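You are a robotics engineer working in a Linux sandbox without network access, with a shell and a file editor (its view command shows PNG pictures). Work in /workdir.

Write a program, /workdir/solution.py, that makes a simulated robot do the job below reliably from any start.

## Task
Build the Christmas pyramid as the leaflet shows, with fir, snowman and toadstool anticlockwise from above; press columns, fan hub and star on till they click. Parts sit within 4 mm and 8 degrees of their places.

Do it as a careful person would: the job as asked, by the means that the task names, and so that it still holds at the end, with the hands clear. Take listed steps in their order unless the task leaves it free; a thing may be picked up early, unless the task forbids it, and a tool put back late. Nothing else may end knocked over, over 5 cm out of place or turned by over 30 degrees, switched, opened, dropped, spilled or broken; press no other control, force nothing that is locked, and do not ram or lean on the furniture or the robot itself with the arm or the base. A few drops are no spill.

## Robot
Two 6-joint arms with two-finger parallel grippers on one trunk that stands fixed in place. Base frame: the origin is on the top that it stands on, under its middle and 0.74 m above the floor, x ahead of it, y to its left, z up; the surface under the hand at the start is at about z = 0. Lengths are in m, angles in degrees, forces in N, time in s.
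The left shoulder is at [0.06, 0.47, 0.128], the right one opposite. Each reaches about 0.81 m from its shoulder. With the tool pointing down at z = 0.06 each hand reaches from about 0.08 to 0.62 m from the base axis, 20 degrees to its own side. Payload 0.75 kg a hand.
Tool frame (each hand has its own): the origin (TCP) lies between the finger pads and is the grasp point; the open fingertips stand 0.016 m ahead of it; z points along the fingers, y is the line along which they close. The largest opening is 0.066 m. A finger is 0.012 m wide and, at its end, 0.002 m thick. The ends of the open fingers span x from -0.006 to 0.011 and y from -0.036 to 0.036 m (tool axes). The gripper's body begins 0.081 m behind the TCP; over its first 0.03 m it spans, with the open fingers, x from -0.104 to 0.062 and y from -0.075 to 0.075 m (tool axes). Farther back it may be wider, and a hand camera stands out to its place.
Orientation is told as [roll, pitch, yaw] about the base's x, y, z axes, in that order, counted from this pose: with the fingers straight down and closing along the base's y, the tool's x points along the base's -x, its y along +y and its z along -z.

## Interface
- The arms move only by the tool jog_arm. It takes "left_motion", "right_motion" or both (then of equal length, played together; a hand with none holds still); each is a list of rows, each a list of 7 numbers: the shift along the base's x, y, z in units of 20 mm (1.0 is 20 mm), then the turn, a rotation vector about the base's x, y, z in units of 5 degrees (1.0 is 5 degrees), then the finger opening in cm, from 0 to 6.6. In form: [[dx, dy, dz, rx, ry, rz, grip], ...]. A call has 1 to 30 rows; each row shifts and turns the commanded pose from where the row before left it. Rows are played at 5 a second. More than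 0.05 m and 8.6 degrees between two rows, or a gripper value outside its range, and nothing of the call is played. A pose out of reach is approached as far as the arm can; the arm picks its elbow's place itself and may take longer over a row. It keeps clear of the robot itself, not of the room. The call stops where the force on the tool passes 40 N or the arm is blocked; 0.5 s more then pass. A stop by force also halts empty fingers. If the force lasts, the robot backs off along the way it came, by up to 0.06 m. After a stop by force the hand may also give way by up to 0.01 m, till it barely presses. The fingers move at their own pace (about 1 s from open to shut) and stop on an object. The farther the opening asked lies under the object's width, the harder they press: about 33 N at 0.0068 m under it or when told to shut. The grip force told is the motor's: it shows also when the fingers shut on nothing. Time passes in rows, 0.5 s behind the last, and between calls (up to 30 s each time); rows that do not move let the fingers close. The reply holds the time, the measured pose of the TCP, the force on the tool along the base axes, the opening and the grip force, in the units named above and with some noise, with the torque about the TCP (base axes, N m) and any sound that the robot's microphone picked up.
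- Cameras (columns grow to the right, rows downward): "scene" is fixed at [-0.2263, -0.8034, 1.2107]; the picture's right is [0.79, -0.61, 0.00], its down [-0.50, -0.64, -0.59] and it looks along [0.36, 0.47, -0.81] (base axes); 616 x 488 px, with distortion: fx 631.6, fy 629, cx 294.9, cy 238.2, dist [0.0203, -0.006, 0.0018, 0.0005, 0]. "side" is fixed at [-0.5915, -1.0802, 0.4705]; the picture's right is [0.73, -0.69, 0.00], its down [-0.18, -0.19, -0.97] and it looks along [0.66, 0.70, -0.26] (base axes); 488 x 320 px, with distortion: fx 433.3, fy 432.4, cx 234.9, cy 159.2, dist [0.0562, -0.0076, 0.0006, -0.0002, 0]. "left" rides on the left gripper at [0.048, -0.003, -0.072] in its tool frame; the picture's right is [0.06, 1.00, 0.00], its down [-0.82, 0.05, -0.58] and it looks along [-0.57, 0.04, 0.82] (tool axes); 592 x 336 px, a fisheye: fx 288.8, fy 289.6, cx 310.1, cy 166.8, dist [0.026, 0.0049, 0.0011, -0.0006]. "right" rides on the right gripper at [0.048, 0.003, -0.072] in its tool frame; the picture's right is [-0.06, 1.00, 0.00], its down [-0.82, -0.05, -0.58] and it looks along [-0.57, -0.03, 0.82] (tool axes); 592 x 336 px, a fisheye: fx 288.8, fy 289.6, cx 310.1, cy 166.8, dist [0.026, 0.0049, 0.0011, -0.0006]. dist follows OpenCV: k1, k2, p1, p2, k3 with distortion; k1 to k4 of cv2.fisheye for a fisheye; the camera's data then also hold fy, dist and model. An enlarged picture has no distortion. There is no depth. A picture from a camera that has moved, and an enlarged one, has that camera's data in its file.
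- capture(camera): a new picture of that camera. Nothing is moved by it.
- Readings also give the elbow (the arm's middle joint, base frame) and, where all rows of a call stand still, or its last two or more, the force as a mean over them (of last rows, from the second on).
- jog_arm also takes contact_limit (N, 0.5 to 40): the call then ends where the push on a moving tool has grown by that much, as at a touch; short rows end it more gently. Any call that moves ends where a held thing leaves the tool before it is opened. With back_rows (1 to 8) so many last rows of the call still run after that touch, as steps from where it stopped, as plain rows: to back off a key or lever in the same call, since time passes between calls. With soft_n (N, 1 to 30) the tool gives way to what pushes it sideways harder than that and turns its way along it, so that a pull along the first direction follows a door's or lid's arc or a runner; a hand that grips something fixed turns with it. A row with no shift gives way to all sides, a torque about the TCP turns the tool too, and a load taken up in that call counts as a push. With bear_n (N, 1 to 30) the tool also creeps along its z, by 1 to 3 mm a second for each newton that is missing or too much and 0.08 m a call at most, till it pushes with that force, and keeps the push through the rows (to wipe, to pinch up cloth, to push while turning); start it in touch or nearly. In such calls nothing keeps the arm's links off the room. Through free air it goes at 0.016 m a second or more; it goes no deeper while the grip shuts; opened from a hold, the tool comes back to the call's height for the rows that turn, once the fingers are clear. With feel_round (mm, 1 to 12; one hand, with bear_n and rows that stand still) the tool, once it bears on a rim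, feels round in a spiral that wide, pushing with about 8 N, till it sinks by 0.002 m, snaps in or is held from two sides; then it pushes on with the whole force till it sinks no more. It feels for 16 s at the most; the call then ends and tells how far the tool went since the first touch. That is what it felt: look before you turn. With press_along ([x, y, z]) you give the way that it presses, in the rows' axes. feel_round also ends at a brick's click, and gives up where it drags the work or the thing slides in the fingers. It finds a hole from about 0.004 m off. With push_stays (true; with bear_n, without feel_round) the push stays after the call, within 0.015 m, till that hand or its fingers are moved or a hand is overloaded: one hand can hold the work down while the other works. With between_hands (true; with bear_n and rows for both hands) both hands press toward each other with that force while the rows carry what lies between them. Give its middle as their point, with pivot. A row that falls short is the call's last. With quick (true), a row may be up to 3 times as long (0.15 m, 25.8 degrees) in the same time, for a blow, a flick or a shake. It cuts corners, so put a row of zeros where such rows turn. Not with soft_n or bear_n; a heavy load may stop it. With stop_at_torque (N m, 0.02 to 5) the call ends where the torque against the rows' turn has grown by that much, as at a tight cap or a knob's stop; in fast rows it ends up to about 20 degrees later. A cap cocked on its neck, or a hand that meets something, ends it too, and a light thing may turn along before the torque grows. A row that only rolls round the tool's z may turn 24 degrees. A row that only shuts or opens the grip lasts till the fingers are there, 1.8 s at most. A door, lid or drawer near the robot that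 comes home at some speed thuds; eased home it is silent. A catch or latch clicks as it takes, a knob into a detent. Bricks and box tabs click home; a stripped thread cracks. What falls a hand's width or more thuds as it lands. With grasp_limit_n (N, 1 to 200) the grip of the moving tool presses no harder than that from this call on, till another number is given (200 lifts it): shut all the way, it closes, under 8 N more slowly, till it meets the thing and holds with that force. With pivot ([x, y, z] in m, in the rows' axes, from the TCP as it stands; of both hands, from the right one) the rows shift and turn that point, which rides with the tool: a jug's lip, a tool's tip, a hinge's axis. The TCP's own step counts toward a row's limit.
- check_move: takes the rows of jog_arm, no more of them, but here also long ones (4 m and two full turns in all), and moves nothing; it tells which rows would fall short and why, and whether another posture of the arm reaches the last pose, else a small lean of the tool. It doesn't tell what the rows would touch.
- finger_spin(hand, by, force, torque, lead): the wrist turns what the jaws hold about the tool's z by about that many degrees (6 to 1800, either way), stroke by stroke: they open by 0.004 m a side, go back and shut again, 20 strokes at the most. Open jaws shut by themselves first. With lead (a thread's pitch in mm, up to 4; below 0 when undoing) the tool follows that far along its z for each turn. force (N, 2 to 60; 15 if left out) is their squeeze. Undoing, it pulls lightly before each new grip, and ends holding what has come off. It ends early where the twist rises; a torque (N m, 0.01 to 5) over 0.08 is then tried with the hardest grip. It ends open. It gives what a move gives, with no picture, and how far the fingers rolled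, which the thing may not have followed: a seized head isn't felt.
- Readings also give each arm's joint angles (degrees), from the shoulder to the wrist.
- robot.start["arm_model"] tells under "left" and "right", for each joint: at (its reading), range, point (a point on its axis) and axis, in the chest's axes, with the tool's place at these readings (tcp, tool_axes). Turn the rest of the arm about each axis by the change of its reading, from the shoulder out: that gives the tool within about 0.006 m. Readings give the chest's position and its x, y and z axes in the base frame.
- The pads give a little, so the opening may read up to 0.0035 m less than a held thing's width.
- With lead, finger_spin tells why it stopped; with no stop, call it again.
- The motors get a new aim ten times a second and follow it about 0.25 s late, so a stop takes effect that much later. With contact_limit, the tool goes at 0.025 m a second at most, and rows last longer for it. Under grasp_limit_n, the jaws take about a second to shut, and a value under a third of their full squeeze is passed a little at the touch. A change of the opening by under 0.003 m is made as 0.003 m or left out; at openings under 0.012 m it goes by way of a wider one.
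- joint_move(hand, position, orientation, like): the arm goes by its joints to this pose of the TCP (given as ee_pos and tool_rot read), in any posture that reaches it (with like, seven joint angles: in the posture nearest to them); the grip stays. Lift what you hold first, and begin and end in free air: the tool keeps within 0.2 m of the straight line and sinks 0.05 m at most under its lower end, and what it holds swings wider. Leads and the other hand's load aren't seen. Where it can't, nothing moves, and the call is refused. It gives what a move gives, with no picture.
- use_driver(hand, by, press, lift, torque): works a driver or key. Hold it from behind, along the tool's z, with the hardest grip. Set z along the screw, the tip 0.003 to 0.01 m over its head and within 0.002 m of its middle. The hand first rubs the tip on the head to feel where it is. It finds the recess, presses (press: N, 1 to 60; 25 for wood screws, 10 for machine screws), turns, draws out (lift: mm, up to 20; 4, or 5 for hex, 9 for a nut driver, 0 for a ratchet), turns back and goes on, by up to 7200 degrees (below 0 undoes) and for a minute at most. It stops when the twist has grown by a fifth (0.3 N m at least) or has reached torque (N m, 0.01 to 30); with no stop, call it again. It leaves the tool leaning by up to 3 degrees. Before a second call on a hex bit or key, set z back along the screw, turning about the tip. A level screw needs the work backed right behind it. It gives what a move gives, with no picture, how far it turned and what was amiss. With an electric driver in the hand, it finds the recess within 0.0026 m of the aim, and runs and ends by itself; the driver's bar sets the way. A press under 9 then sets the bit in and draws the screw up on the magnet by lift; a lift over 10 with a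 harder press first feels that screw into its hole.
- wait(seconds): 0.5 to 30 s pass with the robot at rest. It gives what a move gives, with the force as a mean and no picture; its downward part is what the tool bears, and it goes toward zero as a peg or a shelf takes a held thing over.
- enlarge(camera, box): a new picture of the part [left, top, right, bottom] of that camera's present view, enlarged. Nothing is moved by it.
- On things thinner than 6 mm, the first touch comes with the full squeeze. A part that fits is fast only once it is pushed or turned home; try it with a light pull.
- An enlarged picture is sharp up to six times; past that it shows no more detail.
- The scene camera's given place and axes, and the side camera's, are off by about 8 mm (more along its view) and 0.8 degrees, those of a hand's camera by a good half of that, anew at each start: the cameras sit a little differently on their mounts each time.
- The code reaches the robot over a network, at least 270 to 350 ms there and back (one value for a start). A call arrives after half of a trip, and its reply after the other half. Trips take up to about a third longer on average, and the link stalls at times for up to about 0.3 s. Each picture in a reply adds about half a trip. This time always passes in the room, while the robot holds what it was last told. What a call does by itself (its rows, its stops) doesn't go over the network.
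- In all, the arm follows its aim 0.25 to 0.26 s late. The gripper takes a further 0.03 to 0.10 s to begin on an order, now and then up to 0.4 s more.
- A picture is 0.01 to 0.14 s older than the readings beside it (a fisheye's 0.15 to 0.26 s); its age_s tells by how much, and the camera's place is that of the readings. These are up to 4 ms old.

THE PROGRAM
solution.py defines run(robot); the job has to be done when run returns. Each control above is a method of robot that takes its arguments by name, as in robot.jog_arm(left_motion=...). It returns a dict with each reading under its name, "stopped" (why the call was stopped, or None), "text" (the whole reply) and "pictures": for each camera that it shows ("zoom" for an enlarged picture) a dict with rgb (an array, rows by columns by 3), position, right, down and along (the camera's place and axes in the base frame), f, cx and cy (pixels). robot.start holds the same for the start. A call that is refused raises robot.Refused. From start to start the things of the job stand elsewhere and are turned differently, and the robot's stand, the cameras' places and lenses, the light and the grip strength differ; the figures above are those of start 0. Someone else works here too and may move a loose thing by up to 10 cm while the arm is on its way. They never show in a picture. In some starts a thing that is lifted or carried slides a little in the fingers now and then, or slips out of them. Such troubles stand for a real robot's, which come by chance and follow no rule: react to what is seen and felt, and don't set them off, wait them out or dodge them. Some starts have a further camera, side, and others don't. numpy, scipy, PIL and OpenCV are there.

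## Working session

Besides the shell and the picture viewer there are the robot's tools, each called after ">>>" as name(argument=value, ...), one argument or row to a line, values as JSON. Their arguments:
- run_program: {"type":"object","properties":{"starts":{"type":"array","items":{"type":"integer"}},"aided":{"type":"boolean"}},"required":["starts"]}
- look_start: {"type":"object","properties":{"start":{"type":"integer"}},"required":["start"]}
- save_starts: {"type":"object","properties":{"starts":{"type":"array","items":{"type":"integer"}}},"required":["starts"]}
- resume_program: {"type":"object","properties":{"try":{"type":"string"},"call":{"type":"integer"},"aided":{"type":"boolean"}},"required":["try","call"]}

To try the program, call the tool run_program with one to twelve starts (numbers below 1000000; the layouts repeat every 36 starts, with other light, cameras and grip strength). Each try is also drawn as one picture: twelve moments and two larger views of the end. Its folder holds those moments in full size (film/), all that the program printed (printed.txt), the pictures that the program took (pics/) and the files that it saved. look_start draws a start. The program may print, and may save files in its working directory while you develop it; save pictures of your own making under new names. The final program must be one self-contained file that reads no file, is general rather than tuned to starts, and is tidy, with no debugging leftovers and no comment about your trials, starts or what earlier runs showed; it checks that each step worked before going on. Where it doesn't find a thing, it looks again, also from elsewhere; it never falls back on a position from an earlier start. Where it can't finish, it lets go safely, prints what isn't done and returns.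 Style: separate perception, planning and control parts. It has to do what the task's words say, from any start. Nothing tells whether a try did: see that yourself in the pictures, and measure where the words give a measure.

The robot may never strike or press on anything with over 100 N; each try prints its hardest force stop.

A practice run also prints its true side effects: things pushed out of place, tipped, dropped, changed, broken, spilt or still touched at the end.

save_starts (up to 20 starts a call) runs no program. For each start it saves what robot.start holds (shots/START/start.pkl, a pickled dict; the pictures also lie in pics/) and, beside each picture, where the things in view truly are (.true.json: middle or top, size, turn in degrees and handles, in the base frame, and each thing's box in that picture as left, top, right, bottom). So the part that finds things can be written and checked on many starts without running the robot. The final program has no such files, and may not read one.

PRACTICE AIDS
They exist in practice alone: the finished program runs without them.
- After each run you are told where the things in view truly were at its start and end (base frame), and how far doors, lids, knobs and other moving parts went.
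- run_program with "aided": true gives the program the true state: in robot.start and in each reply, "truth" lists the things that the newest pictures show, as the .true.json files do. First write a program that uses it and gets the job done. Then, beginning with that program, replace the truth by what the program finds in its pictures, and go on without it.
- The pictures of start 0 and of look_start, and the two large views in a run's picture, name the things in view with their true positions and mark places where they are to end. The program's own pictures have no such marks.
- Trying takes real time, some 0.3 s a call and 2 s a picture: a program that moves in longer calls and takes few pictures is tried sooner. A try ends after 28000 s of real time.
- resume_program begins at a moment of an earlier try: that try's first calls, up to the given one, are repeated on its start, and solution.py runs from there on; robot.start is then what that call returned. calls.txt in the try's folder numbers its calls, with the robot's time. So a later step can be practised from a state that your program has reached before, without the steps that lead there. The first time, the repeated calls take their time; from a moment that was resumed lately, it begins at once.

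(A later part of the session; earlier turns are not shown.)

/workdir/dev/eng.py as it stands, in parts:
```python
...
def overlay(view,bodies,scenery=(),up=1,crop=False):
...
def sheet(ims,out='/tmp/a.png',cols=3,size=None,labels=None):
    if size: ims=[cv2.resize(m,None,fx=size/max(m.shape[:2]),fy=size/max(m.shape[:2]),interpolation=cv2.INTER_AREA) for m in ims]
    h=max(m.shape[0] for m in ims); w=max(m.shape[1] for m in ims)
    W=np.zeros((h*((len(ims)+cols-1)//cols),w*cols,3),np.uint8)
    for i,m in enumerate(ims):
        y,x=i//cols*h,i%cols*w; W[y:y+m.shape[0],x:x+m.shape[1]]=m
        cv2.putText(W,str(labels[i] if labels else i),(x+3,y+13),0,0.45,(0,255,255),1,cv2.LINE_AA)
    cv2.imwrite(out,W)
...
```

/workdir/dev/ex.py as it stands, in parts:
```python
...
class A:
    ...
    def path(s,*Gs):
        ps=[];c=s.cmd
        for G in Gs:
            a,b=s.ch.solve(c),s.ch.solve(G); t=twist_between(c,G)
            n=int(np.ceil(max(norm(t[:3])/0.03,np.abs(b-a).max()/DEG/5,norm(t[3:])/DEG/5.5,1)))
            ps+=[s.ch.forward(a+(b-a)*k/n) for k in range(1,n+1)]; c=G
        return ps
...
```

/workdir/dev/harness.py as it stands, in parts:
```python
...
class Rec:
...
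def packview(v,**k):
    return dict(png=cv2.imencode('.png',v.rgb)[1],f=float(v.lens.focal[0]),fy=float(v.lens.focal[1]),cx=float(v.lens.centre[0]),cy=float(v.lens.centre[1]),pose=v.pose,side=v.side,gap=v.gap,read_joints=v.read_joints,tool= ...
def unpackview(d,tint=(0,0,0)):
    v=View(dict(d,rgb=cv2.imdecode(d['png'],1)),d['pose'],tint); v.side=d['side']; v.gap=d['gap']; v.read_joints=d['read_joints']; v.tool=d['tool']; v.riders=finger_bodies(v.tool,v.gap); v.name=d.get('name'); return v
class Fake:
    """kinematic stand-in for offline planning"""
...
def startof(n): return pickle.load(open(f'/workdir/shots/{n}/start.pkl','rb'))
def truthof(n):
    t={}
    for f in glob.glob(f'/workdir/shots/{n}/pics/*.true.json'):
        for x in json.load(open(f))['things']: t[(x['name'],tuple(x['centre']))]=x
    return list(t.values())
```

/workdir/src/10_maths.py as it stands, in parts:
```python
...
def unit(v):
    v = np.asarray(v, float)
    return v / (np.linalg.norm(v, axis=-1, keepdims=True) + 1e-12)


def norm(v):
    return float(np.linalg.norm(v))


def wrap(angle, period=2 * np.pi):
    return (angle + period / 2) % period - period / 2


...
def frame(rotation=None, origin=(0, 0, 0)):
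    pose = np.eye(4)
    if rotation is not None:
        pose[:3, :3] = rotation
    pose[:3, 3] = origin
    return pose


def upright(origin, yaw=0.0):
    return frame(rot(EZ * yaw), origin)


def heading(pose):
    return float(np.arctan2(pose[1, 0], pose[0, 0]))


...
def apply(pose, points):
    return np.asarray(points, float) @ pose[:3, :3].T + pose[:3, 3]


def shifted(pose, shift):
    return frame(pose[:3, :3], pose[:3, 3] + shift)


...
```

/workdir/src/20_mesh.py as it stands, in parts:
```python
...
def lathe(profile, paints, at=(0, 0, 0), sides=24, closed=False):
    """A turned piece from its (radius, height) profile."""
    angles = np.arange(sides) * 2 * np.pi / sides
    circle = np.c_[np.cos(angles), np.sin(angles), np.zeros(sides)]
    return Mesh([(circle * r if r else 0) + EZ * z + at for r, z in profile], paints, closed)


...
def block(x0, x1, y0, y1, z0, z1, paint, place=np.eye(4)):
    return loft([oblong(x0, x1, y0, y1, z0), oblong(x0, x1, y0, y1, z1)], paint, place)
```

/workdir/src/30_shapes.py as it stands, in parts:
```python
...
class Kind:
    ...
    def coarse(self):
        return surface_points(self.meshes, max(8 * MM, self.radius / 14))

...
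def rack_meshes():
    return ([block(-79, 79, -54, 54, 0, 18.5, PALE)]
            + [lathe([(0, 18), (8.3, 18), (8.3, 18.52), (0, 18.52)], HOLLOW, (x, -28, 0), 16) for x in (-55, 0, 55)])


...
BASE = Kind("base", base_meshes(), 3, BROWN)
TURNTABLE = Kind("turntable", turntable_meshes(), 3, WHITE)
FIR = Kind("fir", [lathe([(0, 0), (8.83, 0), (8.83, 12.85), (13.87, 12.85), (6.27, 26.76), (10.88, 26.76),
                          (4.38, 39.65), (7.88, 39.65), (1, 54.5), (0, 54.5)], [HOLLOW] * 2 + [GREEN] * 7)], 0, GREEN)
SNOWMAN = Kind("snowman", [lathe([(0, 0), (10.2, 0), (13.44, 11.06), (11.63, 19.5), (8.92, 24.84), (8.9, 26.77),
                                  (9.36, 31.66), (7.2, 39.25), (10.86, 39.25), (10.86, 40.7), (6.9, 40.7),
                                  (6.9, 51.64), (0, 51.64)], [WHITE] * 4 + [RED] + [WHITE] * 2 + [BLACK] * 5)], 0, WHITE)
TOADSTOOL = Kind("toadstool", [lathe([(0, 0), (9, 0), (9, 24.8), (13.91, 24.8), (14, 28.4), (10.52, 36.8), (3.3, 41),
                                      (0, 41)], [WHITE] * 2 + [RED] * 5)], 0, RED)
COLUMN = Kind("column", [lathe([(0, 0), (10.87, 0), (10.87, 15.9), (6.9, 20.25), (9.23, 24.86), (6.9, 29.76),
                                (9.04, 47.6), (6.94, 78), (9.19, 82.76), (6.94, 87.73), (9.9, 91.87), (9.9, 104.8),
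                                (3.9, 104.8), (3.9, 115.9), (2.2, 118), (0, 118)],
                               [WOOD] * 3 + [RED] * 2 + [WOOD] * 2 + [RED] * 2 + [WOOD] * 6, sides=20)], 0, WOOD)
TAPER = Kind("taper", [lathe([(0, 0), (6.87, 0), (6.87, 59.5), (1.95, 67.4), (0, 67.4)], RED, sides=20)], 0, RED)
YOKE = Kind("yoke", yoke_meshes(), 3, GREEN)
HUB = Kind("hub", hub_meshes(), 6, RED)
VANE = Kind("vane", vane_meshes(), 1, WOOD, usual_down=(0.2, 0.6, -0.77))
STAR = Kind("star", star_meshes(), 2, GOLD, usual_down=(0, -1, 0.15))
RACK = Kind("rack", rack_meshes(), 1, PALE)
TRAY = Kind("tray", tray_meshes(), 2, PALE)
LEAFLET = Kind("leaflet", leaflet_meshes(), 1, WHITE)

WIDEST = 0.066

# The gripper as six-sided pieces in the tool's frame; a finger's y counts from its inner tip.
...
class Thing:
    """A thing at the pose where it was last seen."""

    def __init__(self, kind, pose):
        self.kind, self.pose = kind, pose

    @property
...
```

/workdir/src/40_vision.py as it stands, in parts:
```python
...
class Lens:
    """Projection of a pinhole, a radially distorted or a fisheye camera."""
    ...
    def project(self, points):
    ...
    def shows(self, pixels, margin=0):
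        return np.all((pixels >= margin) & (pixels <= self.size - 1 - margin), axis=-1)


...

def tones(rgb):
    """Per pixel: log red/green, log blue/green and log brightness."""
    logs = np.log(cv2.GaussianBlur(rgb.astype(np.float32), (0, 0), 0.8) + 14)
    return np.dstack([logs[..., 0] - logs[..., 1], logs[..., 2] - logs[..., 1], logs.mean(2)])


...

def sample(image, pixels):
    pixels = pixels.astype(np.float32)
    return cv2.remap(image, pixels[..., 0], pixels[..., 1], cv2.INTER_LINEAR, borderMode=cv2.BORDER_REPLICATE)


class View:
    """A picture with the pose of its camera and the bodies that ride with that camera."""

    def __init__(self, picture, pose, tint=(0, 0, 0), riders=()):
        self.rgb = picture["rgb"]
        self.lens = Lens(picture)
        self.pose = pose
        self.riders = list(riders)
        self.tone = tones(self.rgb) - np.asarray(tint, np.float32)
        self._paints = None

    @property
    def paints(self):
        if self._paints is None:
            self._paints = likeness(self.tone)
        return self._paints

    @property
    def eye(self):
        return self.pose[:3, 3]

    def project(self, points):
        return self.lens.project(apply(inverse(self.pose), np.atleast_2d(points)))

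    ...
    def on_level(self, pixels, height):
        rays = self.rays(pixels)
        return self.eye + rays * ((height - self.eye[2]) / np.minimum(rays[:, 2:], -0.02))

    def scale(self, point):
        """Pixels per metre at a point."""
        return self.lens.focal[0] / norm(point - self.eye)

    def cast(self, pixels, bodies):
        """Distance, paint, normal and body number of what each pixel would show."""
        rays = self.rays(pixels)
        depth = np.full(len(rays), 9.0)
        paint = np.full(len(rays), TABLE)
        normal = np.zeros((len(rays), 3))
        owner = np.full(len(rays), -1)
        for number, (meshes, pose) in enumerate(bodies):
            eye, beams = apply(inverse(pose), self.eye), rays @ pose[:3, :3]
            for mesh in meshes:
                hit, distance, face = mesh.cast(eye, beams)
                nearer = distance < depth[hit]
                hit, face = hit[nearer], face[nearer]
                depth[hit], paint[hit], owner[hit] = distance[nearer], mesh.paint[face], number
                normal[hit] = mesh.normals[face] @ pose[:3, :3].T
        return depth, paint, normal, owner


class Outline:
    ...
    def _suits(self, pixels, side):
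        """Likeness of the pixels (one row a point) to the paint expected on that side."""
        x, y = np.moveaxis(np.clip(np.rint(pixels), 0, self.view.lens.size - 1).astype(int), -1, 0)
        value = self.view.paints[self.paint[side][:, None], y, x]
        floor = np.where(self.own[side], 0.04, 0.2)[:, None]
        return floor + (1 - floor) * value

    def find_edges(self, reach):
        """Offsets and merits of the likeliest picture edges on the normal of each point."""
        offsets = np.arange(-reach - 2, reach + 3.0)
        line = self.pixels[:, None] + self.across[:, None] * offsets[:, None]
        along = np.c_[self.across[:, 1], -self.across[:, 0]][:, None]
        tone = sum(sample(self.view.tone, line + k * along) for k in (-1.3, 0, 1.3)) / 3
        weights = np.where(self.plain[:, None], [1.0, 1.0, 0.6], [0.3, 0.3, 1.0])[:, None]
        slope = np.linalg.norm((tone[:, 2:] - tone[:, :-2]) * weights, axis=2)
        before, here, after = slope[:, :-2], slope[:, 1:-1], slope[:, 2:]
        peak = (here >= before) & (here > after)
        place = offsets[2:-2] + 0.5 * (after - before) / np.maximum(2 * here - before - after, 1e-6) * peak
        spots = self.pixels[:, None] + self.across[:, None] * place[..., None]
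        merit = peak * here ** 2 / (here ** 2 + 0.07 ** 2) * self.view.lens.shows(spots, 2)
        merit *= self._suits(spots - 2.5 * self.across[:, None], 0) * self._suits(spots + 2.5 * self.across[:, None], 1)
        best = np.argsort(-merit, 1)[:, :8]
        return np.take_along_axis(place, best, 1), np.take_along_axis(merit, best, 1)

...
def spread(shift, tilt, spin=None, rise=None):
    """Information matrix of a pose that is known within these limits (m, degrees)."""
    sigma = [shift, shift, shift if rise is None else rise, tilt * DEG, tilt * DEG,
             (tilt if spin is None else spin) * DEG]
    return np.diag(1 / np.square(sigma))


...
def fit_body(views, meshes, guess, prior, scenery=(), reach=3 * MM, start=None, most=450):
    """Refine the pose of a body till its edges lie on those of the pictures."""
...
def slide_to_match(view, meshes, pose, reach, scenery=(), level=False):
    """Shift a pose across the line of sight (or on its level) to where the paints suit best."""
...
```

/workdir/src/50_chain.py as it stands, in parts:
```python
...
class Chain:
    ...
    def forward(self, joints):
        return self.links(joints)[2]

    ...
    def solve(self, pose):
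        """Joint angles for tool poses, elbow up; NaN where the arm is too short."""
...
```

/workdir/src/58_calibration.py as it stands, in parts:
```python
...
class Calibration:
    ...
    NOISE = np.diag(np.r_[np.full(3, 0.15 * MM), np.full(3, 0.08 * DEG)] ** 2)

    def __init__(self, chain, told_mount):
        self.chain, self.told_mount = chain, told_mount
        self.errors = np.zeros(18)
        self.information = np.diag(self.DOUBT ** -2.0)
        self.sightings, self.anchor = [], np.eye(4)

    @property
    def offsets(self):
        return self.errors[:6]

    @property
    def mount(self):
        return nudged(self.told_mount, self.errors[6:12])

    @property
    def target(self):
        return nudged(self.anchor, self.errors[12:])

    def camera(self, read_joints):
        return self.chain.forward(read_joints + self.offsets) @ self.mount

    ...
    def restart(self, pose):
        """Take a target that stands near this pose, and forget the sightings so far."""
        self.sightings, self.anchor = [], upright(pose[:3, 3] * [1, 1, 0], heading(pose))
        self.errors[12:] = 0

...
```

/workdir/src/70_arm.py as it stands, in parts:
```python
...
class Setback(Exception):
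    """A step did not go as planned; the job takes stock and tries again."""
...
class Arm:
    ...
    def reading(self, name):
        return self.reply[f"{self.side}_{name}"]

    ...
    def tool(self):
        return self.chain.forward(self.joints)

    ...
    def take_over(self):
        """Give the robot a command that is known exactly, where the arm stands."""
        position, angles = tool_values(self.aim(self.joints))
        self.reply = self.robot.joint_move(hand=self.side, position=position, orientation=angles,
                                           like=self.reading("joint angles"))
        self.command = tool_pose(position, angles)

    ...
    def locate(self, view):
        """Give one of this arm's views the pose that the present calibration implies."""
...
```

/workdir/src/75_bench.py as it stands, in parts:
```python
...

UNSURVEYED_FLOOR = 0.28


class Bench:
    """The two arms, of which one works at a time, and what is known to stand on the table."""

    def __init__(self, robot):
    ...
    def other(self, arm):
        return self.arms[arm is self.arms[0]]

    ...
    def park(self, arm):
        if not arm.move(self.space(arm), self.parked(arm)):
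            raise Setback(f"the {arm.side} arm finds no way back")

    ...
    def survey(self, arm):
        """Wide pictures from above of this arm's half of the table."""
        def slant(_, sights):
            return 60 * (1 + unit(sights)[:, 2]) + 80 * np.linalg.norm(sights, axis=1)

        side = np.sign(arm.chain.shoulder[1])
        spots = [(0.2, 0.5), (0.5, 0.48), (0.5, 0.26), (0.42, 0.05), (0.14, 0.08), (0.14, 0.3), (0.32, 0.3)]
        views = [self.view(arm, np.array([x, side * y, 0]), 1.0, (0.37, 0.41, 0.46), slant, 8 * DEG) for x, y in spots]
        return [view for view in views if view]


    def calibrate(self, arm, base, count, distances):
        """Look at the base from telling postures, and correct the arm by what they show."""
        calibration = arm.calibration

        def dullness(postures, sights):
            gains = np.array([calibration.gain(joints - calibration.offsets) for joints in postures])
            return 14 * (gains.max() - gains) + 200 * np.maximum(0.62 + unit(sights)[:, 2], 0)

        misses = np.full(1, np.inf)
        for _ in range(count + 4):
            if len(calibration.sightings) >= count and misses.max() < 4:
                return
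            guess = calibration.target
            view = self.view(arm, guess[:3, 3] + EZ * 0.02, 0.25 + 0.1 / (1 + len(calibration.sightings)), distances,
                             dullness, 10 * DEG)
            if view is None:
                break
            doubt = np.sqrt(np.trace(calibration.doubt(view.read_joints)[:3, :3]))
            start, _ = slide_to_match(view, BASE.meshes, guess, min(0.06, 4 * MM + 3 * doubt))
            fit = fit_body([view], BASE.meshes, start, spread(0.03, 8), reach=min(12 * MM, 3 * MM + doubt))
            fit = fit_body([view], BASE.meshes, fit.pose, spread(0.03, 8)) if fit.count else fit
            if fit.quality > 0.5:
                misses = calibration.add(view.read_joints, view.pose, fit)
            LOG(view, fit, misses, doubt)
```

View /tmp/a.png

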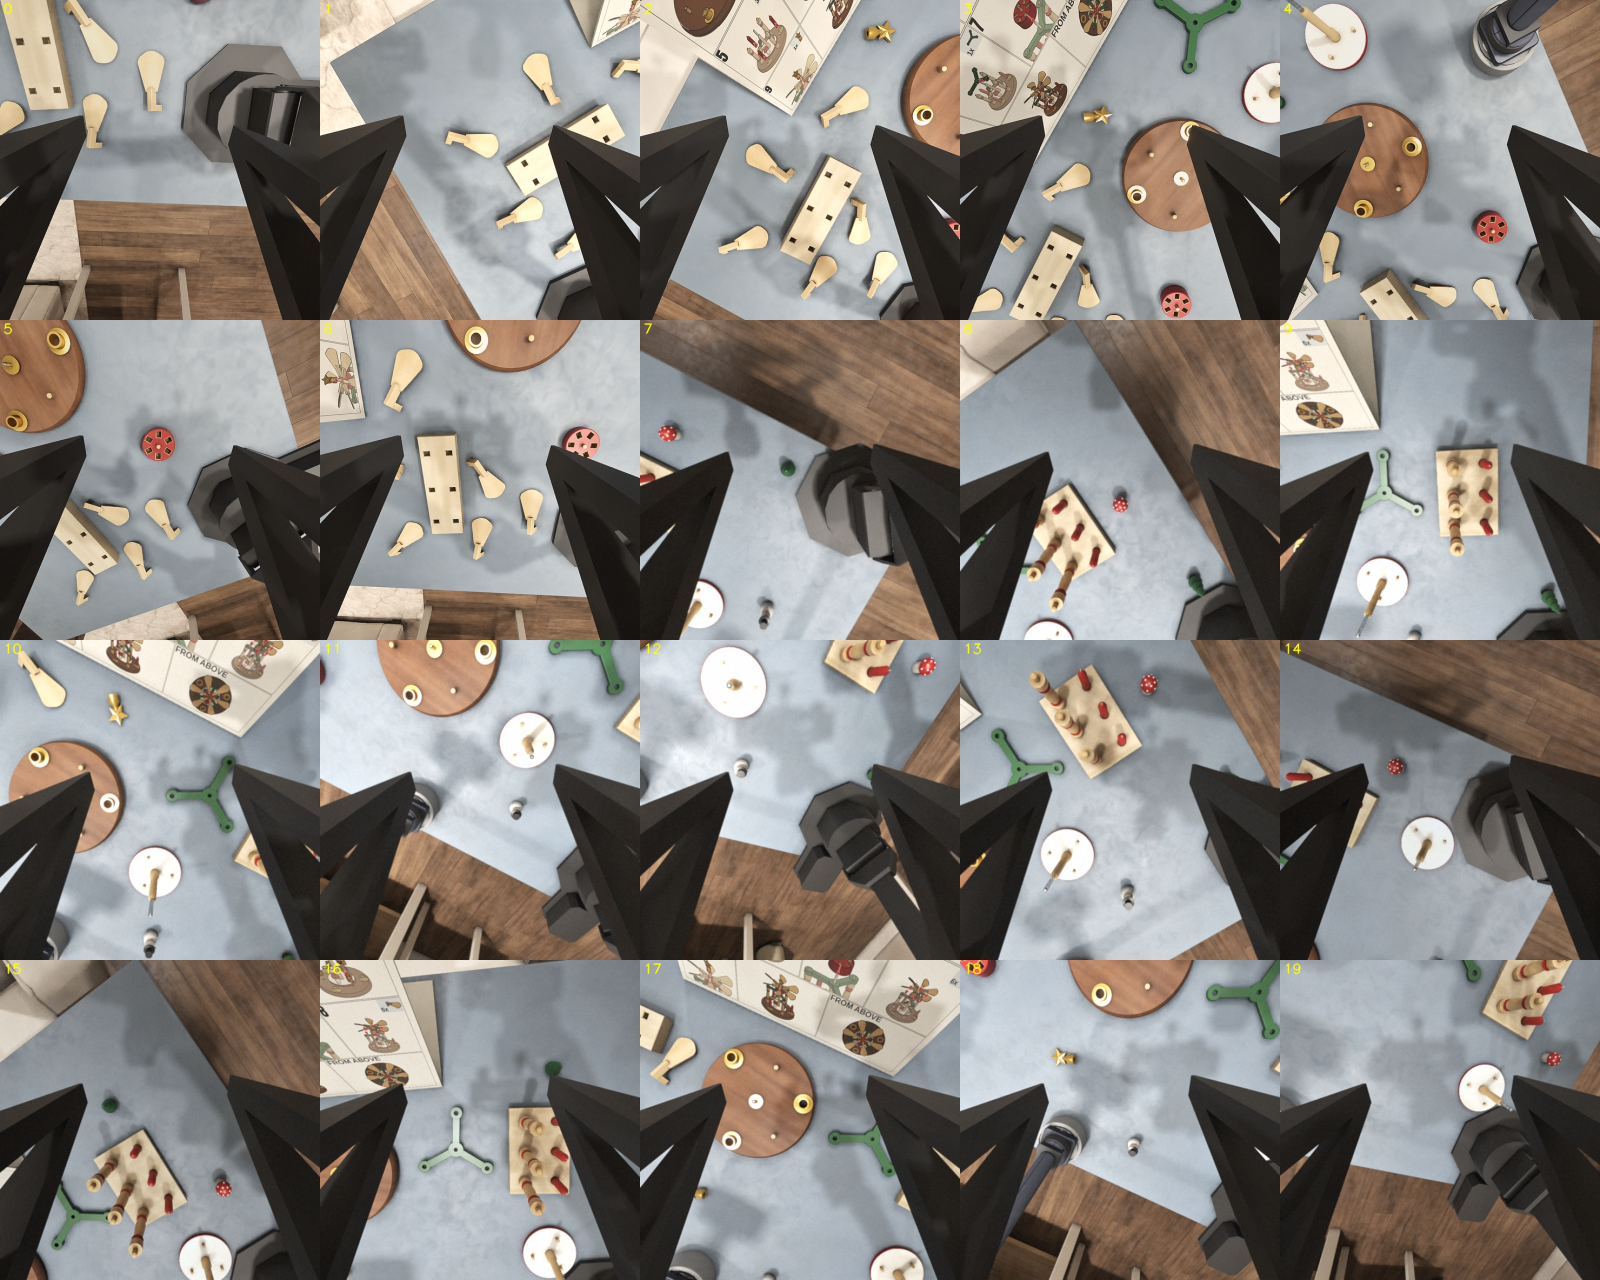

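```bash
cd /workdir; python - <<'E'
s=open('src/40_vision.py').read()
a=s.index('def tones(rgb)'); b=s.index('def sample(')
s=s[:a]+s[b:]
a=s.index('class View:'); b=s.index('    @property\n    def eye(self)')
s=s[:a]+'''class View:
    """A picture with the pose of its camera and the bodies that ride with that camera."""

    def __init__(self, picture, pose, tint=(0, 0, 0)):
        self.rgb, self.lens, self.pose, self.riders = picture["rgb"], Lens(picture), pose, []
        self.set_tint(tint)

    def set_tint(self, tint):
        tone = tones(self.rgb) - np.asarray(tint, np.float32)
        self.tone = (tone * 1000).astype(np.int16)
        self.shade = shade_numbers(tone)

    def likeness(self, paint):
        return LIKENESS[paint][self.shade]

'''+s[b:]
s=s.replace("value = self.view.paints[self.paint[side][:, None], y, x]","value = LIKENESS[self.paint[side][:, None], self.view.shade[y, x]]")
s=s.replace("for k in (-1.3, 0, 1.3)) / 3\n","for k in (-1.3, 0, 1.3)) / 3000\n")
s=s.replace('''    def cast(self, pixels, bodies):''','''    def covered(self, bodies):
        """A mask of where these bodies, and those that ride with the camera, lie in the picture."""
        mask = np.zeros(self.shade.shape, np.uint8)
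        for meshes, pose in list(bodies) + self.riders:
            for mesh in meshes:
                pixels = np.clip(self.project(apply(pose, mesh.verts)), -3000, 3000)
                cv2.fillConvexPoly(mask, cv2.convexHull(pixels.astype(np.int32)), 1)
        return mask

    def cast(self, pixels, bodies):''')
open('src/40_vision.py','w').write(s)
E
cat > src/35_paints.py <<'E'
# ----------------------------------------------------------------------------
# Perception: paints
# ----------------------------------------------------------------------------

# A tone is log red/green, log blue/green and log brightness, less the camera's tint.
# Each paint has a few typical tones (shaded, lit, glaring): share, mean and spread.
PAINT_TONES = {
    TABLE: [(1, -0.05, 0.05, 5.05, 0.04, 0.04, 0.3)], WOOD: [(1, 0.16, -0.25, 5.15, 0.06, 0.10, 0.35)],
    PALE: [(1, 0.11, -0.2, 5.25, 0.05, 0.08, 0.35)], BROWN: [(1, 0.33, -0.22, 4.75, 0.07, 0.08, 0.35)],
    GOLD: [(1, 0.2, -0.65, 5.0, 0.1, 0.22, 0.45)], STEEL: [(1, 0.0, 0.02, 4.8, 0.12, 0.15, 0.5)],
    WHITE: [(1, 0.03, -0.05, 5.45, 0.03, 0.05, 0.17)], RED: [(1, 0.9, 0.0, 4.4, 0.25, 0.1, 0.4), (.3, .4, 0, 5.1, .15, .06, .3)],
    GREEN: [(1, -0.4, -0.3, 4.4, 0.15, 0.12, 0.45), (.3, -.12, -.1, 5.2, .06, .06, .25)], BLACK: [(1, 0.0, 0.0, 3.6, 0.07, 0.07, 0.3)],
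    HOLLOW: [(1, 0.25, -0.2, 3.7, 0.2, 0.2, 0.35)]}
TONE_LOW, TONE_STEP, TONE_COUNT = np.array([-0.9, -1.3, 2.7]), np.array([0.025, 0.025, 0.1]), np.array([100, 68, 32])


def tones(rgb):
    logs = np.log(cv2.GaussianBlur(rgb.astype(np.float32), (0, 0), 0.8) + 14)
    return np.dstack([logs[..., 0] - logs[..., 1], logs[..., 2] - logs[..., 1], logs.mean(2)])


def shade_numbers(tone):
    """The number of the cell that each tone falls in."""
    cells = np.clip((tone - np.float32(TONE_LOW)) / np.float32(TONE_STEP), 0, np.float32(TONE_COUNT - 1)).astype(np.int32)
    return (cells[..., 0] * int(TONE_COUNT[1]) + cells[..., 1]) * int(TONE_COUNT[2]) + cells[..., 2]


def likeness_table():
    """How well each cell of tones suits each paint, relative to the paint that suits it best."""
    cells = (np.indices(TONE_COUNT).reshape(3, -1).T + 0.5) * TONE_STEP + TONE_LOW
    density = np.zeros((len(PAINT_TONES), len(cells)), np.float32)
    for paint, typical in PAINT_TONES.items():
        for share, *values in typical:
            distance = np.sum(((cells - values[:3]) / values[3:]) ** 2, 1)
            density[paint] += share / np.prod(values[3:]) / (1 + distance / 6) ** 4.5
    return np.sqrt(density / density.max(0))


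LIKENESS = likeness_table()


def table_tint(pictures):
    """A camera's tint: how the table's tone in these pictures differs from its usual one."""
    tone = np.vstack([tones(rgb[::3, ::3]).reshape(-1, 3) for rgb in pictures])
    tone = tone[tone[:, 2] > 4.3]
    blueness = tone[:, 1] - tone[:, 0]
    return np.median(tone[blueness > np.percentile(blueness, 55)], 0) - (-0.05, 0.05, 5.1)


E
cat > src/45_detect.py <<'E'
# ----------------------------------------------------------------------------
# Perception: finding things
# ----------------------------------------------------------------------------

GOOD_FIT = 0.5


def bodies_near(things, kind, pose):
    """The bodies that could hide a thing at this pose, or be seen behind it."""
    middle = apply(pose, kind.middle)
    return [thing.body for thing in things if norm(thing.middle - middle) < thing.kind.radius + kind.radius + 0.12]


def best_views(views, kind, pose, count):
    """The views that show most of a thing at this pose."""
    points = apply(pose, kind.coarse[::max(1, len(kind.coarse) // 30)])
    worth = []
    for view in views:
        pixels = view.project(points)
        shown = view.lens.shows(pixels) & (view.cast(pixels, view.riders)[3] < 0)
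        worth.append(shown.mean() ** 2 * view.scale(points.mean(0)))
    return [views[i] for i in np.argsort(worth)[::-1][:count] if worth[i] > 0.1 * max(worth)]


def resting(kind, shift=0.02):
    """What is known beforehand of a thing that lies level."""
    return spread(shift, 1.0, 20 if kind.folds else 0.1, rise=1.5 * MM)


def settle(views, kind, guess, things, prior=None, reach=6 * MM):
    """Fit a thing to the views that show it best."""
    prior = resting(kind) if prior is None else prior
    return fit_body(best_views(views, kind, guess, 3), kind.meshes, guess, prior, bodies_near(things, kind, guess),
                    reach, most=260)


def patches(view, kind, things, most=8):
    """Pixels in the middle of patches of a kind's paint that no known thing accounts for."""
    size = kind.radius * view.scale(view.on_level(view.lens.size / 2, 0)[0]) / 2
    open_ = 1 - cv2.dilate(view.covered(thing.body for thing in things), np.ones((9, 9), np.uint8))
    table = view.likeness(TABLE)
    paint = (np.maximum(view.likeness(kind.paint) - 0.6 * table - 0.3, 0) * open_)[::2, ::2]
    weight = cv2.GaussianBlur(paint, (0, 0), max(1.0, 0.45 * size)) * cv2.blur(table[::2, ::2], (int(4 * size) + 3,) * 2)
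    peaks = np.argwhere((weight == cv2.dilate(weight, np.ones((int(size) | 1,) * 2, np.uint8))) & (weight > 0.006))
    return sorted(((weight[y, x], (2.0 * x, 2.0 * y)) for y, x in peaks), reverse=True)[:most]


def poses_at(view, pixel, kind, rests, things):
    """The poses, out of these rests at all turns, that suit a patch best."""
    matches = []
    for rest in rests:
        middle = apply(rest, kind.middle)
        place = view.on_level(pixel, middle[2])[0] * [1, 1, 0]
        folds = kind.folds if abs(rest[2, 2]) > 0.99 else 1
        for yaw in np.arange(0, 360 / folds, 15) * DEG if folds else [0.0]:
            pose = upright(place, yaw) @ shifted(rest, -middle * [1, 1, 0])
            matches.append(slide_to_match(view, kind.meshes, pose, 0.7 * kind.radius,
                                          bodies_near(things, kind, pose), level=True))
    return [pose for pose, score in sorted(matches, key=lambda match: -match[1])[:2] if score > 0.2]


def find(views, kind, things, count=1, rests=None, within=None, prior=None):
    """Up to so many more things of a kind in these views, the best fit first."""
    rests = kind.rests[:1] if rests is None else rests
    seeds = [(weight, view, pixel) for view in views for weight, pixel in patches(view, kind, things)]
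    found, tried = [], []
    for _, view, pixel in sorted(seeds, key=lambda seed: -seed[0]):
        place = view.on_level(pixel, apply(rests[0], kind.middle)[2])[0]
        sure = [thing for thing in found if thing.quality > 0.72]
        if len(sure) >= count or len(tried) >= 6 + 3 * count:
            break
        if (within and not within(place) or sum(norm(place - other) < kind.radius for other in tried) >= 2
                or any(norm(place - thing.middle) < 0.7 * kind.radius for thing in sure)):
            continue
        tried.append(place)
        for guess in poses_at(view, pixel, kind, rests, things + sure):
            fit = settle(views, kind, guess, things + sure, prior)
            if fit.quality > GOOD_FIT:
                found = distinct(found + [Thing(kind, fit.pose, fit.quality)])
            if fit.quality > 0.72:
                break
    return found[:count]


def distinct(things):
    """Of things that take up the same room, the one that fits best."""
    kept = []
    for thing in sorted(things, key=lambda thing: -thing.quality):
        points = apply(thing.pose, thing.kind.coarse)
        if all(np.mean(cdist(points, apply(other.pose, other.kind.coarse)).min(1) < 7 * MM) < 0.3 for other in kept):
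            kept.append(thing)
    return kept


def find_in_holder(views, kind, holder, things):
    """The things of a kind that stand in their places on a rack or tray."""
    found = []
    for slot in SLOTS[kind]:
        guess = holder.pose @ slot
        fit = settle(views, kind, guess, things, spread(2 * MM, 2, 5 if kind.folds else 0.1, 1 * MM), 3 * MM)
        if fit.quality > GOOD_FIT:
            found.append(Thing(kind, fit.pose, fit.quality))
    return distinct(found)


def find_leaflet(views):
    """The leaflet, by the long straight front that it makes on the table."""
    cell = 5 * MM
    grid = np.mgrid[0.2:0.8:cell, -0.6:0.6:cell, 0:1].reshape(3, -1).T
    votes, looks = np.zeros(len(grid)), np.zeros(len(grid))
    for view in views:
        pixels = view.project(grid)
        shown = np.flatnonzero(view.lens.shows(pixels))
        x, y = pixels[shown].astype(int).T
        free = 1 - view.covered([])[y, x]
        votes[shown] += free * (2 * view.likeness(TABLE)[y, x] - 1)
        looks[shown] += free
    plan = (votes / np.maximum(looks, 1)).reshape(120, -1)
    kernel = np.ones((25, 97))
    kernel[:8], kernel[12:, 6:-6] = 0, -1
    score = cv2.filter2D(plan, -1, kernel, borderType=cv2.BORDER_CONSTANT)
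    guess = upright(grid[score.argmax()])
    fit = fit_body(best_views(views, LEAFLET, guess, 4), LEAFLET.meshes, guess, spread(0.01, 0.1, 2, 0.2 * MM), reach=0.01)
    return Thing(LEAFLET, fit.pose if fit.count else guess, fit.quality)


E
python - <<'E'
s=open('/workdir/src/30_shapes.py').read()
s=s.replace("    def __init__(self, kind, pose):\n        self.kind, self.pose = kind, pose\n","    def __init__(self, kind, pose, quality=1.0):\n        self.kind, self.pose, self.quality = kind, pose, quality\n")
s=s.replace("WIDEST = 0.066\n",'''SLOTS = {COLUMN: [upright(np.array([x, y, 18.5]) * MM) for x in (-55, 0, 55) for y in (-28, 28)],
         TAPER: [upright(np.array([x, y, 6.0]) * MM) for x in (-55, 0, 55) for y in (-28, 28)],
         VANE: [upright(np.array([side * 19, y, 30.5]) * MM, (1 - side) * 90 * DEG) for y in (-66, 0, 66) for side in (-1, 1)]}

WIDEST = 0.066
''')
s=s.replace('''    return ([block(-79, 79, -54, 54, 0, 18.5, PALE)]
            + [lathe([(0, 18), (8.3, 18), (8.3, 18.52), (0, 18.52)], HOLLOW, (x, -28, 0), 16) for x in (-55, 0, 55)])''','''    return [block(-79, 79, -54, 54, 0, 18.5, PALE)]''').replace('rack_meshes(), 1, PALE','rack_meshes(), 2, PALE')
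open('/workdir/src/30_shapes.py','w').write(s)
s=open('/workdir/src/58_calibration.py').read()
s=s.rstrip()+'''

    def swing(self, angle):
        """Turn the arm's waist offset and its target alike, which no sighting of its own can tell."""
        turn = upright(self.chain.shoulder, angle) @ frame(None, -self.chain.shoulder)
        self.anchor = turn @ self.anchor
        self.errors[0] += angle
        self.errors[12:15], self.errors[15:] = turn[:3, :3] @ self.errors[12:15], turn[:3, :3] @ self.errors[15:]
        self.waist += angle


def reconcile(first, second):
    """Swing both arms till they agree on where the base stands; returns what is left over."""
    rates = np.array([np.r_[np.cross(EZ, each.target[:3, 3] - each.chain.shoulder)[:2], 0.1] for each in (first, second)])
    apart = np.r_[(second.target - first.target)[:2, 3], 0.1 * wrap(heading(second.target) - heading(first.target), 120 * DEG)]
    system = np.vstack([rates.T * [1, -1], 0.02 * np.eye(2)])
    angles = np.linalg.lstsq(system, np.r_[apart, -0.02 * first.waist, -0.02 * second.waist], rcond=None)[0]
    first.swing(angles[0])
    second.swing(angles[1])
    return norm((second.target - first.target)[:2, 3])


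'''
s=s.replace("self.sightings, self.anchor = [], np.eye(4)","self.sightings, self.anchor, self.waist = [], np.eye(4), 0.0")
s=s.replace("        self.errors[0] += angle\n","")
s=s.replace("return self.errors[:6]","return self.errors[:6] + np.eye(6)[0] * self.waist")
open('/workdir/src/58_calibration.py','w').write(s)
E
cat > dev/d1.py <<'E'
from harness import *
def load(run,n):
    D=pickle.load(open(f'/workdir/runs/{run}_start{n}/log.pkl','rb')); B=Bench(Fake(startof(n%36))); V=[]; C=[]
    for a in B.arms:
        c=a.calibration; c.errors,c.told_mount,c.anchor=D[a.side]
    left=reconcile(*[a.calibration for a in B.arms])
    for a in B.arms:
        vs=[unpackview(d) for d in D['survey'] if d['side']==a.side]; a.tint=table_tint([v.rgb for v in vs])
        for v in vs: v.set_tint(a.tint); V.append(a.locate(v))
        C+=[a.locate(unpackview(d,a.tint)) for d in D['cal'] if d['side']==a.side]
    return B,V,C,left
def onbench(p): return p[0]>0.02 and p[0]<0.7 and abs(p[1])<0.6
def detect(B,V,verbose=True):
    things=[Thing(BASE,B.arms[0].calibration.target),find_leaflet(V)]; out=[]
    for k,n in [(RACK,1),(TRAY,1),(TURNTABLE,1),(YOKE,1),(HUB,1),(COLUMN,3),(TAPER,3),(VANE,6),(STAR,1),(TOADSTOOL,1),(FIR,1),(SNOWMAN,1)]:
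        t=time.time(); f=[]
        h=[x for x in things if x.kind is (TRAY if k is VANE else RACK)]
        if k in SLOTS and h: f=find_in_holder(V,k,h[0],things)[:n]
        if len(f)<n: f+=find(V,k,things+f,n-len(f),within=onbench)
        things+=f; out.append(f"{k.name} {[round(x.quality,2) for x in f]} {time.time()-t:.1f}s")
    if verbose: print('leaflet',things[1].pose[:2,3],round(things[1].quality,2),'; '.join(out))
    return things
E
cd dev; timeout 500 python - <<'E'
from d1 import *
R={}
for n in range(6):
    B,V,C,left=load('018',n); T=[t for t in truthof(n) if 'base' in t['name']][0]
    print(n,'left over',round(left*1e3,2),B.arms[0].calibration.target[:2,3],T['centre'],[a.tint for a in B.arms])
    th=detect(B,V); R[n]=[(t.kind.name,t.pose,t.quality) for t in th]
    if n==0: sheet([overlay(v,[t.body for t in th]) for v in [V[i] for i in (2,3,6,9,10,13)]],cols=3,size=500)
pickle.dump(R,open('det018.pkl','wb'))
E
```

```text
0 left over 0.22 [ 0.32  -0.043] [0.318, -0.042, 0.023] [array([ 0.025, -0.   , -0.137]), array([-0.009,  0.021, -0.122])]
leaflet [ 0.676 -0.428] 0.31 rack [0.76] 1.4s; tray [0.62] 4.1s; turntable [0.93] 1.1s; yoke [0.93] 0.5s; hub [0.69] 1.7s; column [0.83, 0.78, 0.7] 0.4s; taper [0.96, 0.95, 0.95] 0.2s; vane [0.84, 0.92, 0.88, 0.87, 0.86, 0.84] 4.0s; star [0.71] 4.7s; toadstool [0.75] 0.6s; fir [0.95] 0.6s; snowman [0.66] 0.9s
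1 left over 0.72 [0.29  0.072] [0.294, 0.073, 0.023] [array([ 0.017, -0.033,  0.098]), array([ 0.003, -0.014,  0.146])]
leaflet [ 0.535 -0.047] 0.44 rack [0.62] 4.3s; tray [0.6] 4.2s; turntable [0.87] 0.8s; yoke [0.77] 0.3s; hub [0.71] 1.7s; column [0.69, 0.61, 0.56] 0.3s; taper [0.88, 0.88, 0.85] 0.2s; vane [0.84, 0.82, 0.79, 0.75, 0.72, 0.67] 14.7s; star [0.63] 2.8s; toadstool [0.77] 0.1s; fir [0.79] 0.1s; snowman [] 0.5s
2 left over 0.94 [0.377 0.027] [0.381, 0.027, 0.023] [array([ 0.003, -0.004, -0.032]), array([0.042, 0.007, 0.045])]
leaflet [ 0.724 -0.394] 0.35 rack [0.84] 1.2s; tray [0.7] 4.1s; turntable [0.73] 0.8s; yoke [0.96] 0.4s; hub [0.59] 1.4s; column [0.74] 1.5s; taper [0.88, 0.84, 0.72] 0.2s; vane [0.85, 0.96, 0.95, 0.93, 0.93, 0.92] 3.7s; star [0.73] 0.7s; toadstool [0.74] 0.1s; fir [0.92] 0.2s; snowman [] 0.4s
3 left over 0.23 [0.348 0.016] [0.346, 0.015, 0.023] [array([-0.003, -0.06 , -0.017]), array([ 0.006, -0.032, -0.024])]
leaflet [ 0.537 -0.077] 0.54 rack [0.77] 1.4s; tray [0.56] 3.7s; turntable [0.93] 0.5s; yoke [0.95] 0.3s; hub [0.61] 1.5s; column [0.85, 0.84, 0.83] 0.4s; taper [0.96, 0.96, 0.94] 0.2s; vane [0.89, 0.87, 0.82, 0.75] 10.5s; star [0.66] 2.6s; toadstool [0.84] 0.1s; fir [0.92] 0.1s; snowman [0.61] 0.7s
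4 left over 0.43 [0.38  0.017] [0.379, 0.016, 0.023] [array([ 0.01 , -0.003,  0.087]), array([ 0.006, -0.011,  0.09 ])]
leaflet [ 0.728 -0.39 ] 0.57 rack [0.8] 0.6s; tray [0.58] 3.7s; turntable [0.89] 1.9s; yoke [0.92] 0.3s; hub [0.68] 1.3s; column [0.7] 1.2s; taper [0.88, 0.84, 0.79] 0.2s; vane [0.86, 0.93, 0.88, 0.86, 0.8, 0.78] 6.6s; star [0.6] 4.8s; toadstool [0.77] 0.1s; fir [0.91] 0.1s; snowman [] 0.6s
5 left over 0.46 [0.377 0.043] [0.378, 0.04, 0.023] [array([-0.047,  0.016, -0.053]), array([-0.002, -0.018, -0.022])]
leaflet [ 0.53  -0.039] 0.39 rack [0.83] 1.4s; tray [0.57] 3.7s; turntable [0.89] 0.5s; yoke [0.93] 0.3s; hub [0.76] 0.5s; column [0.75, 0.74, 0.73] 0.4s; taper [0.98, 0.95, 0.95] 0.2s; vane [0.97, 0.96, 0.94, 0.93, 0.91, 0.6] 10.1s; star [0.66] 3.1s; toadstool [0.75] 0.1s; fir [0.69] 0.2s; snowman [0.66] 0.5s
```

View /tmp/a.png

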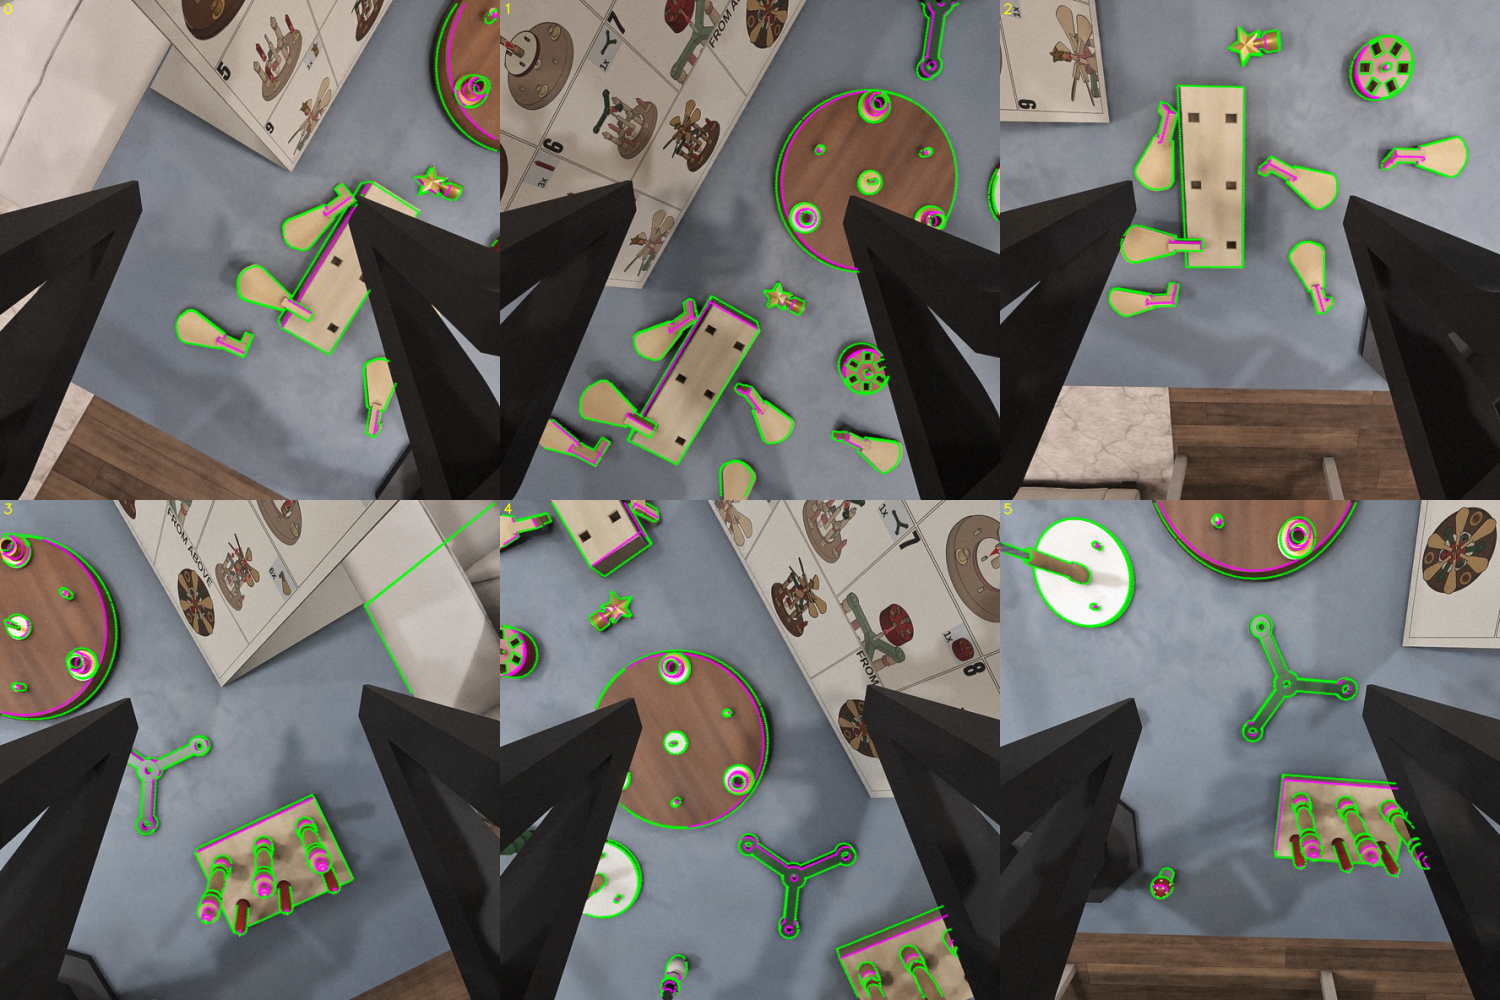

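```bash
cd /workdir; python - <<'E'
s=open('src/45_detect.py').read()
a=s.index('    kernel = np.ones((25, 97))'); b=s.index('    guess = upright(grid[score')
s=s[:a]+'''
    def mean_of(x0, x1, y0, y1):
        means = cv2.blur(plan, (y1 - y0, x1 - x0), borderType=cv2.BORDER_CONSTANT)
        return np.roll(means, (-(x0 + x1) // 2, -(y0 + y1) // 2), (0, 1))

    parts = np.array([mean_of(-4, 0, -42, 42), -mean_of(0, 14, -42, 42), mean_of(-1, 5, 43, 49), mean_of(-1, 5, -49, -43),
                      -mean_of(0, 6, 36, 42), -mean_of(0, 6, -42, -36)])
    score = parts.sum(0) + 2 * parts.min(0)
'''+s[b:]
s=s.replace("def settle(views, kind, guess, things, prior=None, reach=6 * MM):","def settle(views, kind, guess, things, prior=None, reach=None):").replace("                    reach, most=260)","                    reach or max(6 * MM, 0.1 * kind.radius), most=260)")
open('src/45_detect.py','w').write(s)
s=open('src/75_bench.py').read()
a=s.index('        def slant(_, sights)'); b=s.index('        side = np.sign')
s=s[:a]+'''        def slant(_, sights):
            return 60 * np.abs(np.arccos(-unit(sights)[:, 2]) - 27 * DEG) + 80 * np.linalg.norm(sights, axis=1)

'''+s[b:]
s=s.replace("(0.37, 0.41, 0.46), slant, 8 * DEG)","(0.39, 0.43, 0.48), slant, 10 * DEG)").replace('''        return [view for view in views if view]
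''','''        return [view for view in views if view]
''').replace("def calibrate(self, arm, base, count, distances)","def calibrate(self, arm, count, distances)")
s=s.replace("200 * np.maximum(0.62 + unit(sights)[:, 2], 0)","200 * np.maximum(0.62 + unit(sights)[:, 2], 0)")
s=s.replace("            LOG(view, fit, misses, doubt)\n","        if len(calibration.sightings) < count or misses.max() > 8:\n            raise Setback(f\"the {arm.side} arm could not be calibrated\")\n")
s=s.rstrip()+'''

    def get_ready(self):
        """Survey the table, calibrate both arms on the base, and return the survey's views."""
        for arm in self.arms:
            arm.take_over()
            self.park(arm)
        views = []
        for arm in self.arms:
            own = self.survey(arm)
            arm.tint = table_tint([view.rgb for view in own])
            for view in own:
                view.set_tint(arm.tint)
            views += own
        bases = [base for view in views for base in find([view], BASE, [], within=on_bench, prior=spread(0.03, 5, 20))]
        if not bases:
            raise Setback("the base was not found")
        base = max(bases, key=lambda base: base.quality)
        for arm in self.arms[::-1]:
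            arm.calibration.restart(base.pose)
            self.calibrate(arm, 3, (0.36, 0.42))
        self.align(views)
        self.things, self.floor = [find_leaflet(views)], 0.15
        for arm in self.arms:
            self.calibrate(arm, 8, (0.24, 0.28, 0.32))
        self.align(views)
        self.things = [Thing(BASE, self.arms[1].calibration.target), find_leaflet(views)]
        return views

    def align(self, views):
        reconcile(*(arm.calibration for arm in self.arms))
        for view in views:
            self.arms[view.side == "right"].locate(view)


'''
s=s.replace("UNSURVEYED_FLOOR = 0.28\n",'''UNSURVEYED_FLOOR = 0.28


def on_bench(point):
    return 0.02 < point[0] < 0.7 and abs(point[1]) < 0.6
''')
open('src/75_bench.py','w').write(s)
E
cat > solution.py <<'E'
import sys; sys.path.insert(0,'/workdir/dev')
from harness import *
from d1 import detect
def run(robot):
    rb=Rec(robot,640); D=dict(survey=[],cal=[],close=[],moves=[])
    try: main(rb,D)
    finally: D['log']=rb.log; pickle.dump(D,open('log.pkl','wb'))
def main(rb,D):
    B=Bench(rb); f=Arm.follow; sh=Arm.shoot; key=['cal']
    def follow(s,w,pace): f(s,w,pace); D['moves'].append((s.side,s.joints-w[-1],s.tool[:3,3]-s.chain.forward(w[-1])[:3,3],s.chain.solve(s.command),s.chain.solve(s.read_pose),s.reading('ft_force'),s.reading('moment')))
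    def shoot(s,p,size): v=sh(s,p,size); D['survey' if size==1 else key[0]].append(packview(v,name=key[-1])); return v
    Arm.follow=follow; Arm.shoot=shoot
    V=B.get_ready()
    for a in B.arms: c=a.calibration; D[a.side]=(c.errors.copy(),c.told_mount,c.anchor); D[a.side+'waist']=c.waist
    B.things=detect(B,V,False); D['things']=[(t.kind.name,t.pose,t.quality) for t in B.things]; print(len(B.things),rb.last['time_s']); del V
    B.floor=0.05; key[0]='close'; rng=np.random.default_rng(int(time.time()*1e3)%1000); seen=set()
    for t in sorted(B.things[2:],key=lambda t:t.pose[1,3]):
        if t.kind in seen and t.kind is not VANE: continue
        seen.add(t.kind); a=B.arms[int(t.pose[1,3]<0)]; key[1:]=[t.kind.name]; want=rng.uniform(15,60)*DEG
        B.view(a,t.middle,max(.09,2.4*t.kind.radius),(.15,.19) if t.kind.radius<.07 else (.24,.3),lambda q,s:60*np.abs(np.arccos(-unit(s)[:,2])-want),subject=t)
E
sed -i 's/c.errors,c.told_mount,c.anchor=D\[a.side\]/c.errors,c.told_mount,c.anchor=D[a.side]; c.waist=D.get(a.side+"waist",0)/' dev/d1.py
cd dev; timeout 300 python - <<'E'
from d1 import *
for n in range(6):
    B,V,C,left=load('018',n); L=find_leaflet(V); t=time.time()
    bs=[b for v in V for b in find([v],BASE,[],within=on_bench,prior=spread(.03,5,20))]
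    print(L.pose[:2,3],round(heading(L.pose)/DEG,1),round(L.quality,2),[(round(b.quality,2),round(norm((b.pose-B.arms[0].calibration.target)[:2,3])*1e3),round(wrap(heading(b.pose)-heading(B.arms[0].calibration.target),120*DEG)/DEG)) for b in bs],round(time.time()-t,1))
E
```

```text
[ 0.486 -0.023] -0.2 0.39 [(0.91, 5, 0), (0.82, 2, 0), (0.95, 2, 0), (0.68, 2, 0), (0.68, 0, 0), (0.82, 2, 0), (0.95, 3, -1), (0.85, 2, 0)] 5.8
[0.534 0.038] 0.4 0.42 [(0.67, 4, 0), (0.6, 2, 0), (0.89, 2, 0), (0.88, 3, 0), (0.59, 3, 35), (0.63, 2, 1), (0.51, 3, 41)] 7.3
[0.515 0.08 ] -1.8 0.47 [(0.88, 2, 0), (0.75, 0, 0), (0.82, 3, 1), (0.73, 1, 1), (0.91, 2, 1)] 5.1
[0.538 0.024] -0.6 0.51 [(0.9, 3, 0), (0.8, 1, 0), (0.85, 3, 0), (0.82, 15, 28), (0.99, 3, 0), (0.72, 1, 0), (0.78, 2, 0)] 4.4
[0.526 0.002] 0.3 0.42 [(0.89, 2, 0), (0.82, 1, 0), (0.84, 2, 0), (0.96, 3, 0), (0.68, 1, 1), (0.54, 1, 23)] 5.1
[0.53 0.03] -0.2 0.48 [(0.83, 2, 0), (0.81, 0, 0), (0.87, 2, 0), (0.94, 2, 0), (0.77, 3, -1), (0.82, 1, -1)] 4.1
```

```bash
cd /workdir; python - <<'E'
s=open('src/75_bench.py').read()
s=s.replace("        base = max(bases, key=lambda base: base.quality)\n",'''        base = max(bases, key=lambda base: base.quality + sum(
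            other.quality for other in bases if abs(wrap(heading(other.pose) - heading(base.pose), 120 * DEG)) < 12 * DEG))
''')
open('src/75_bench.py','w').write(s)
E
cat > dev/quiet.md <<'E'
E
```

```text
(no output)
```

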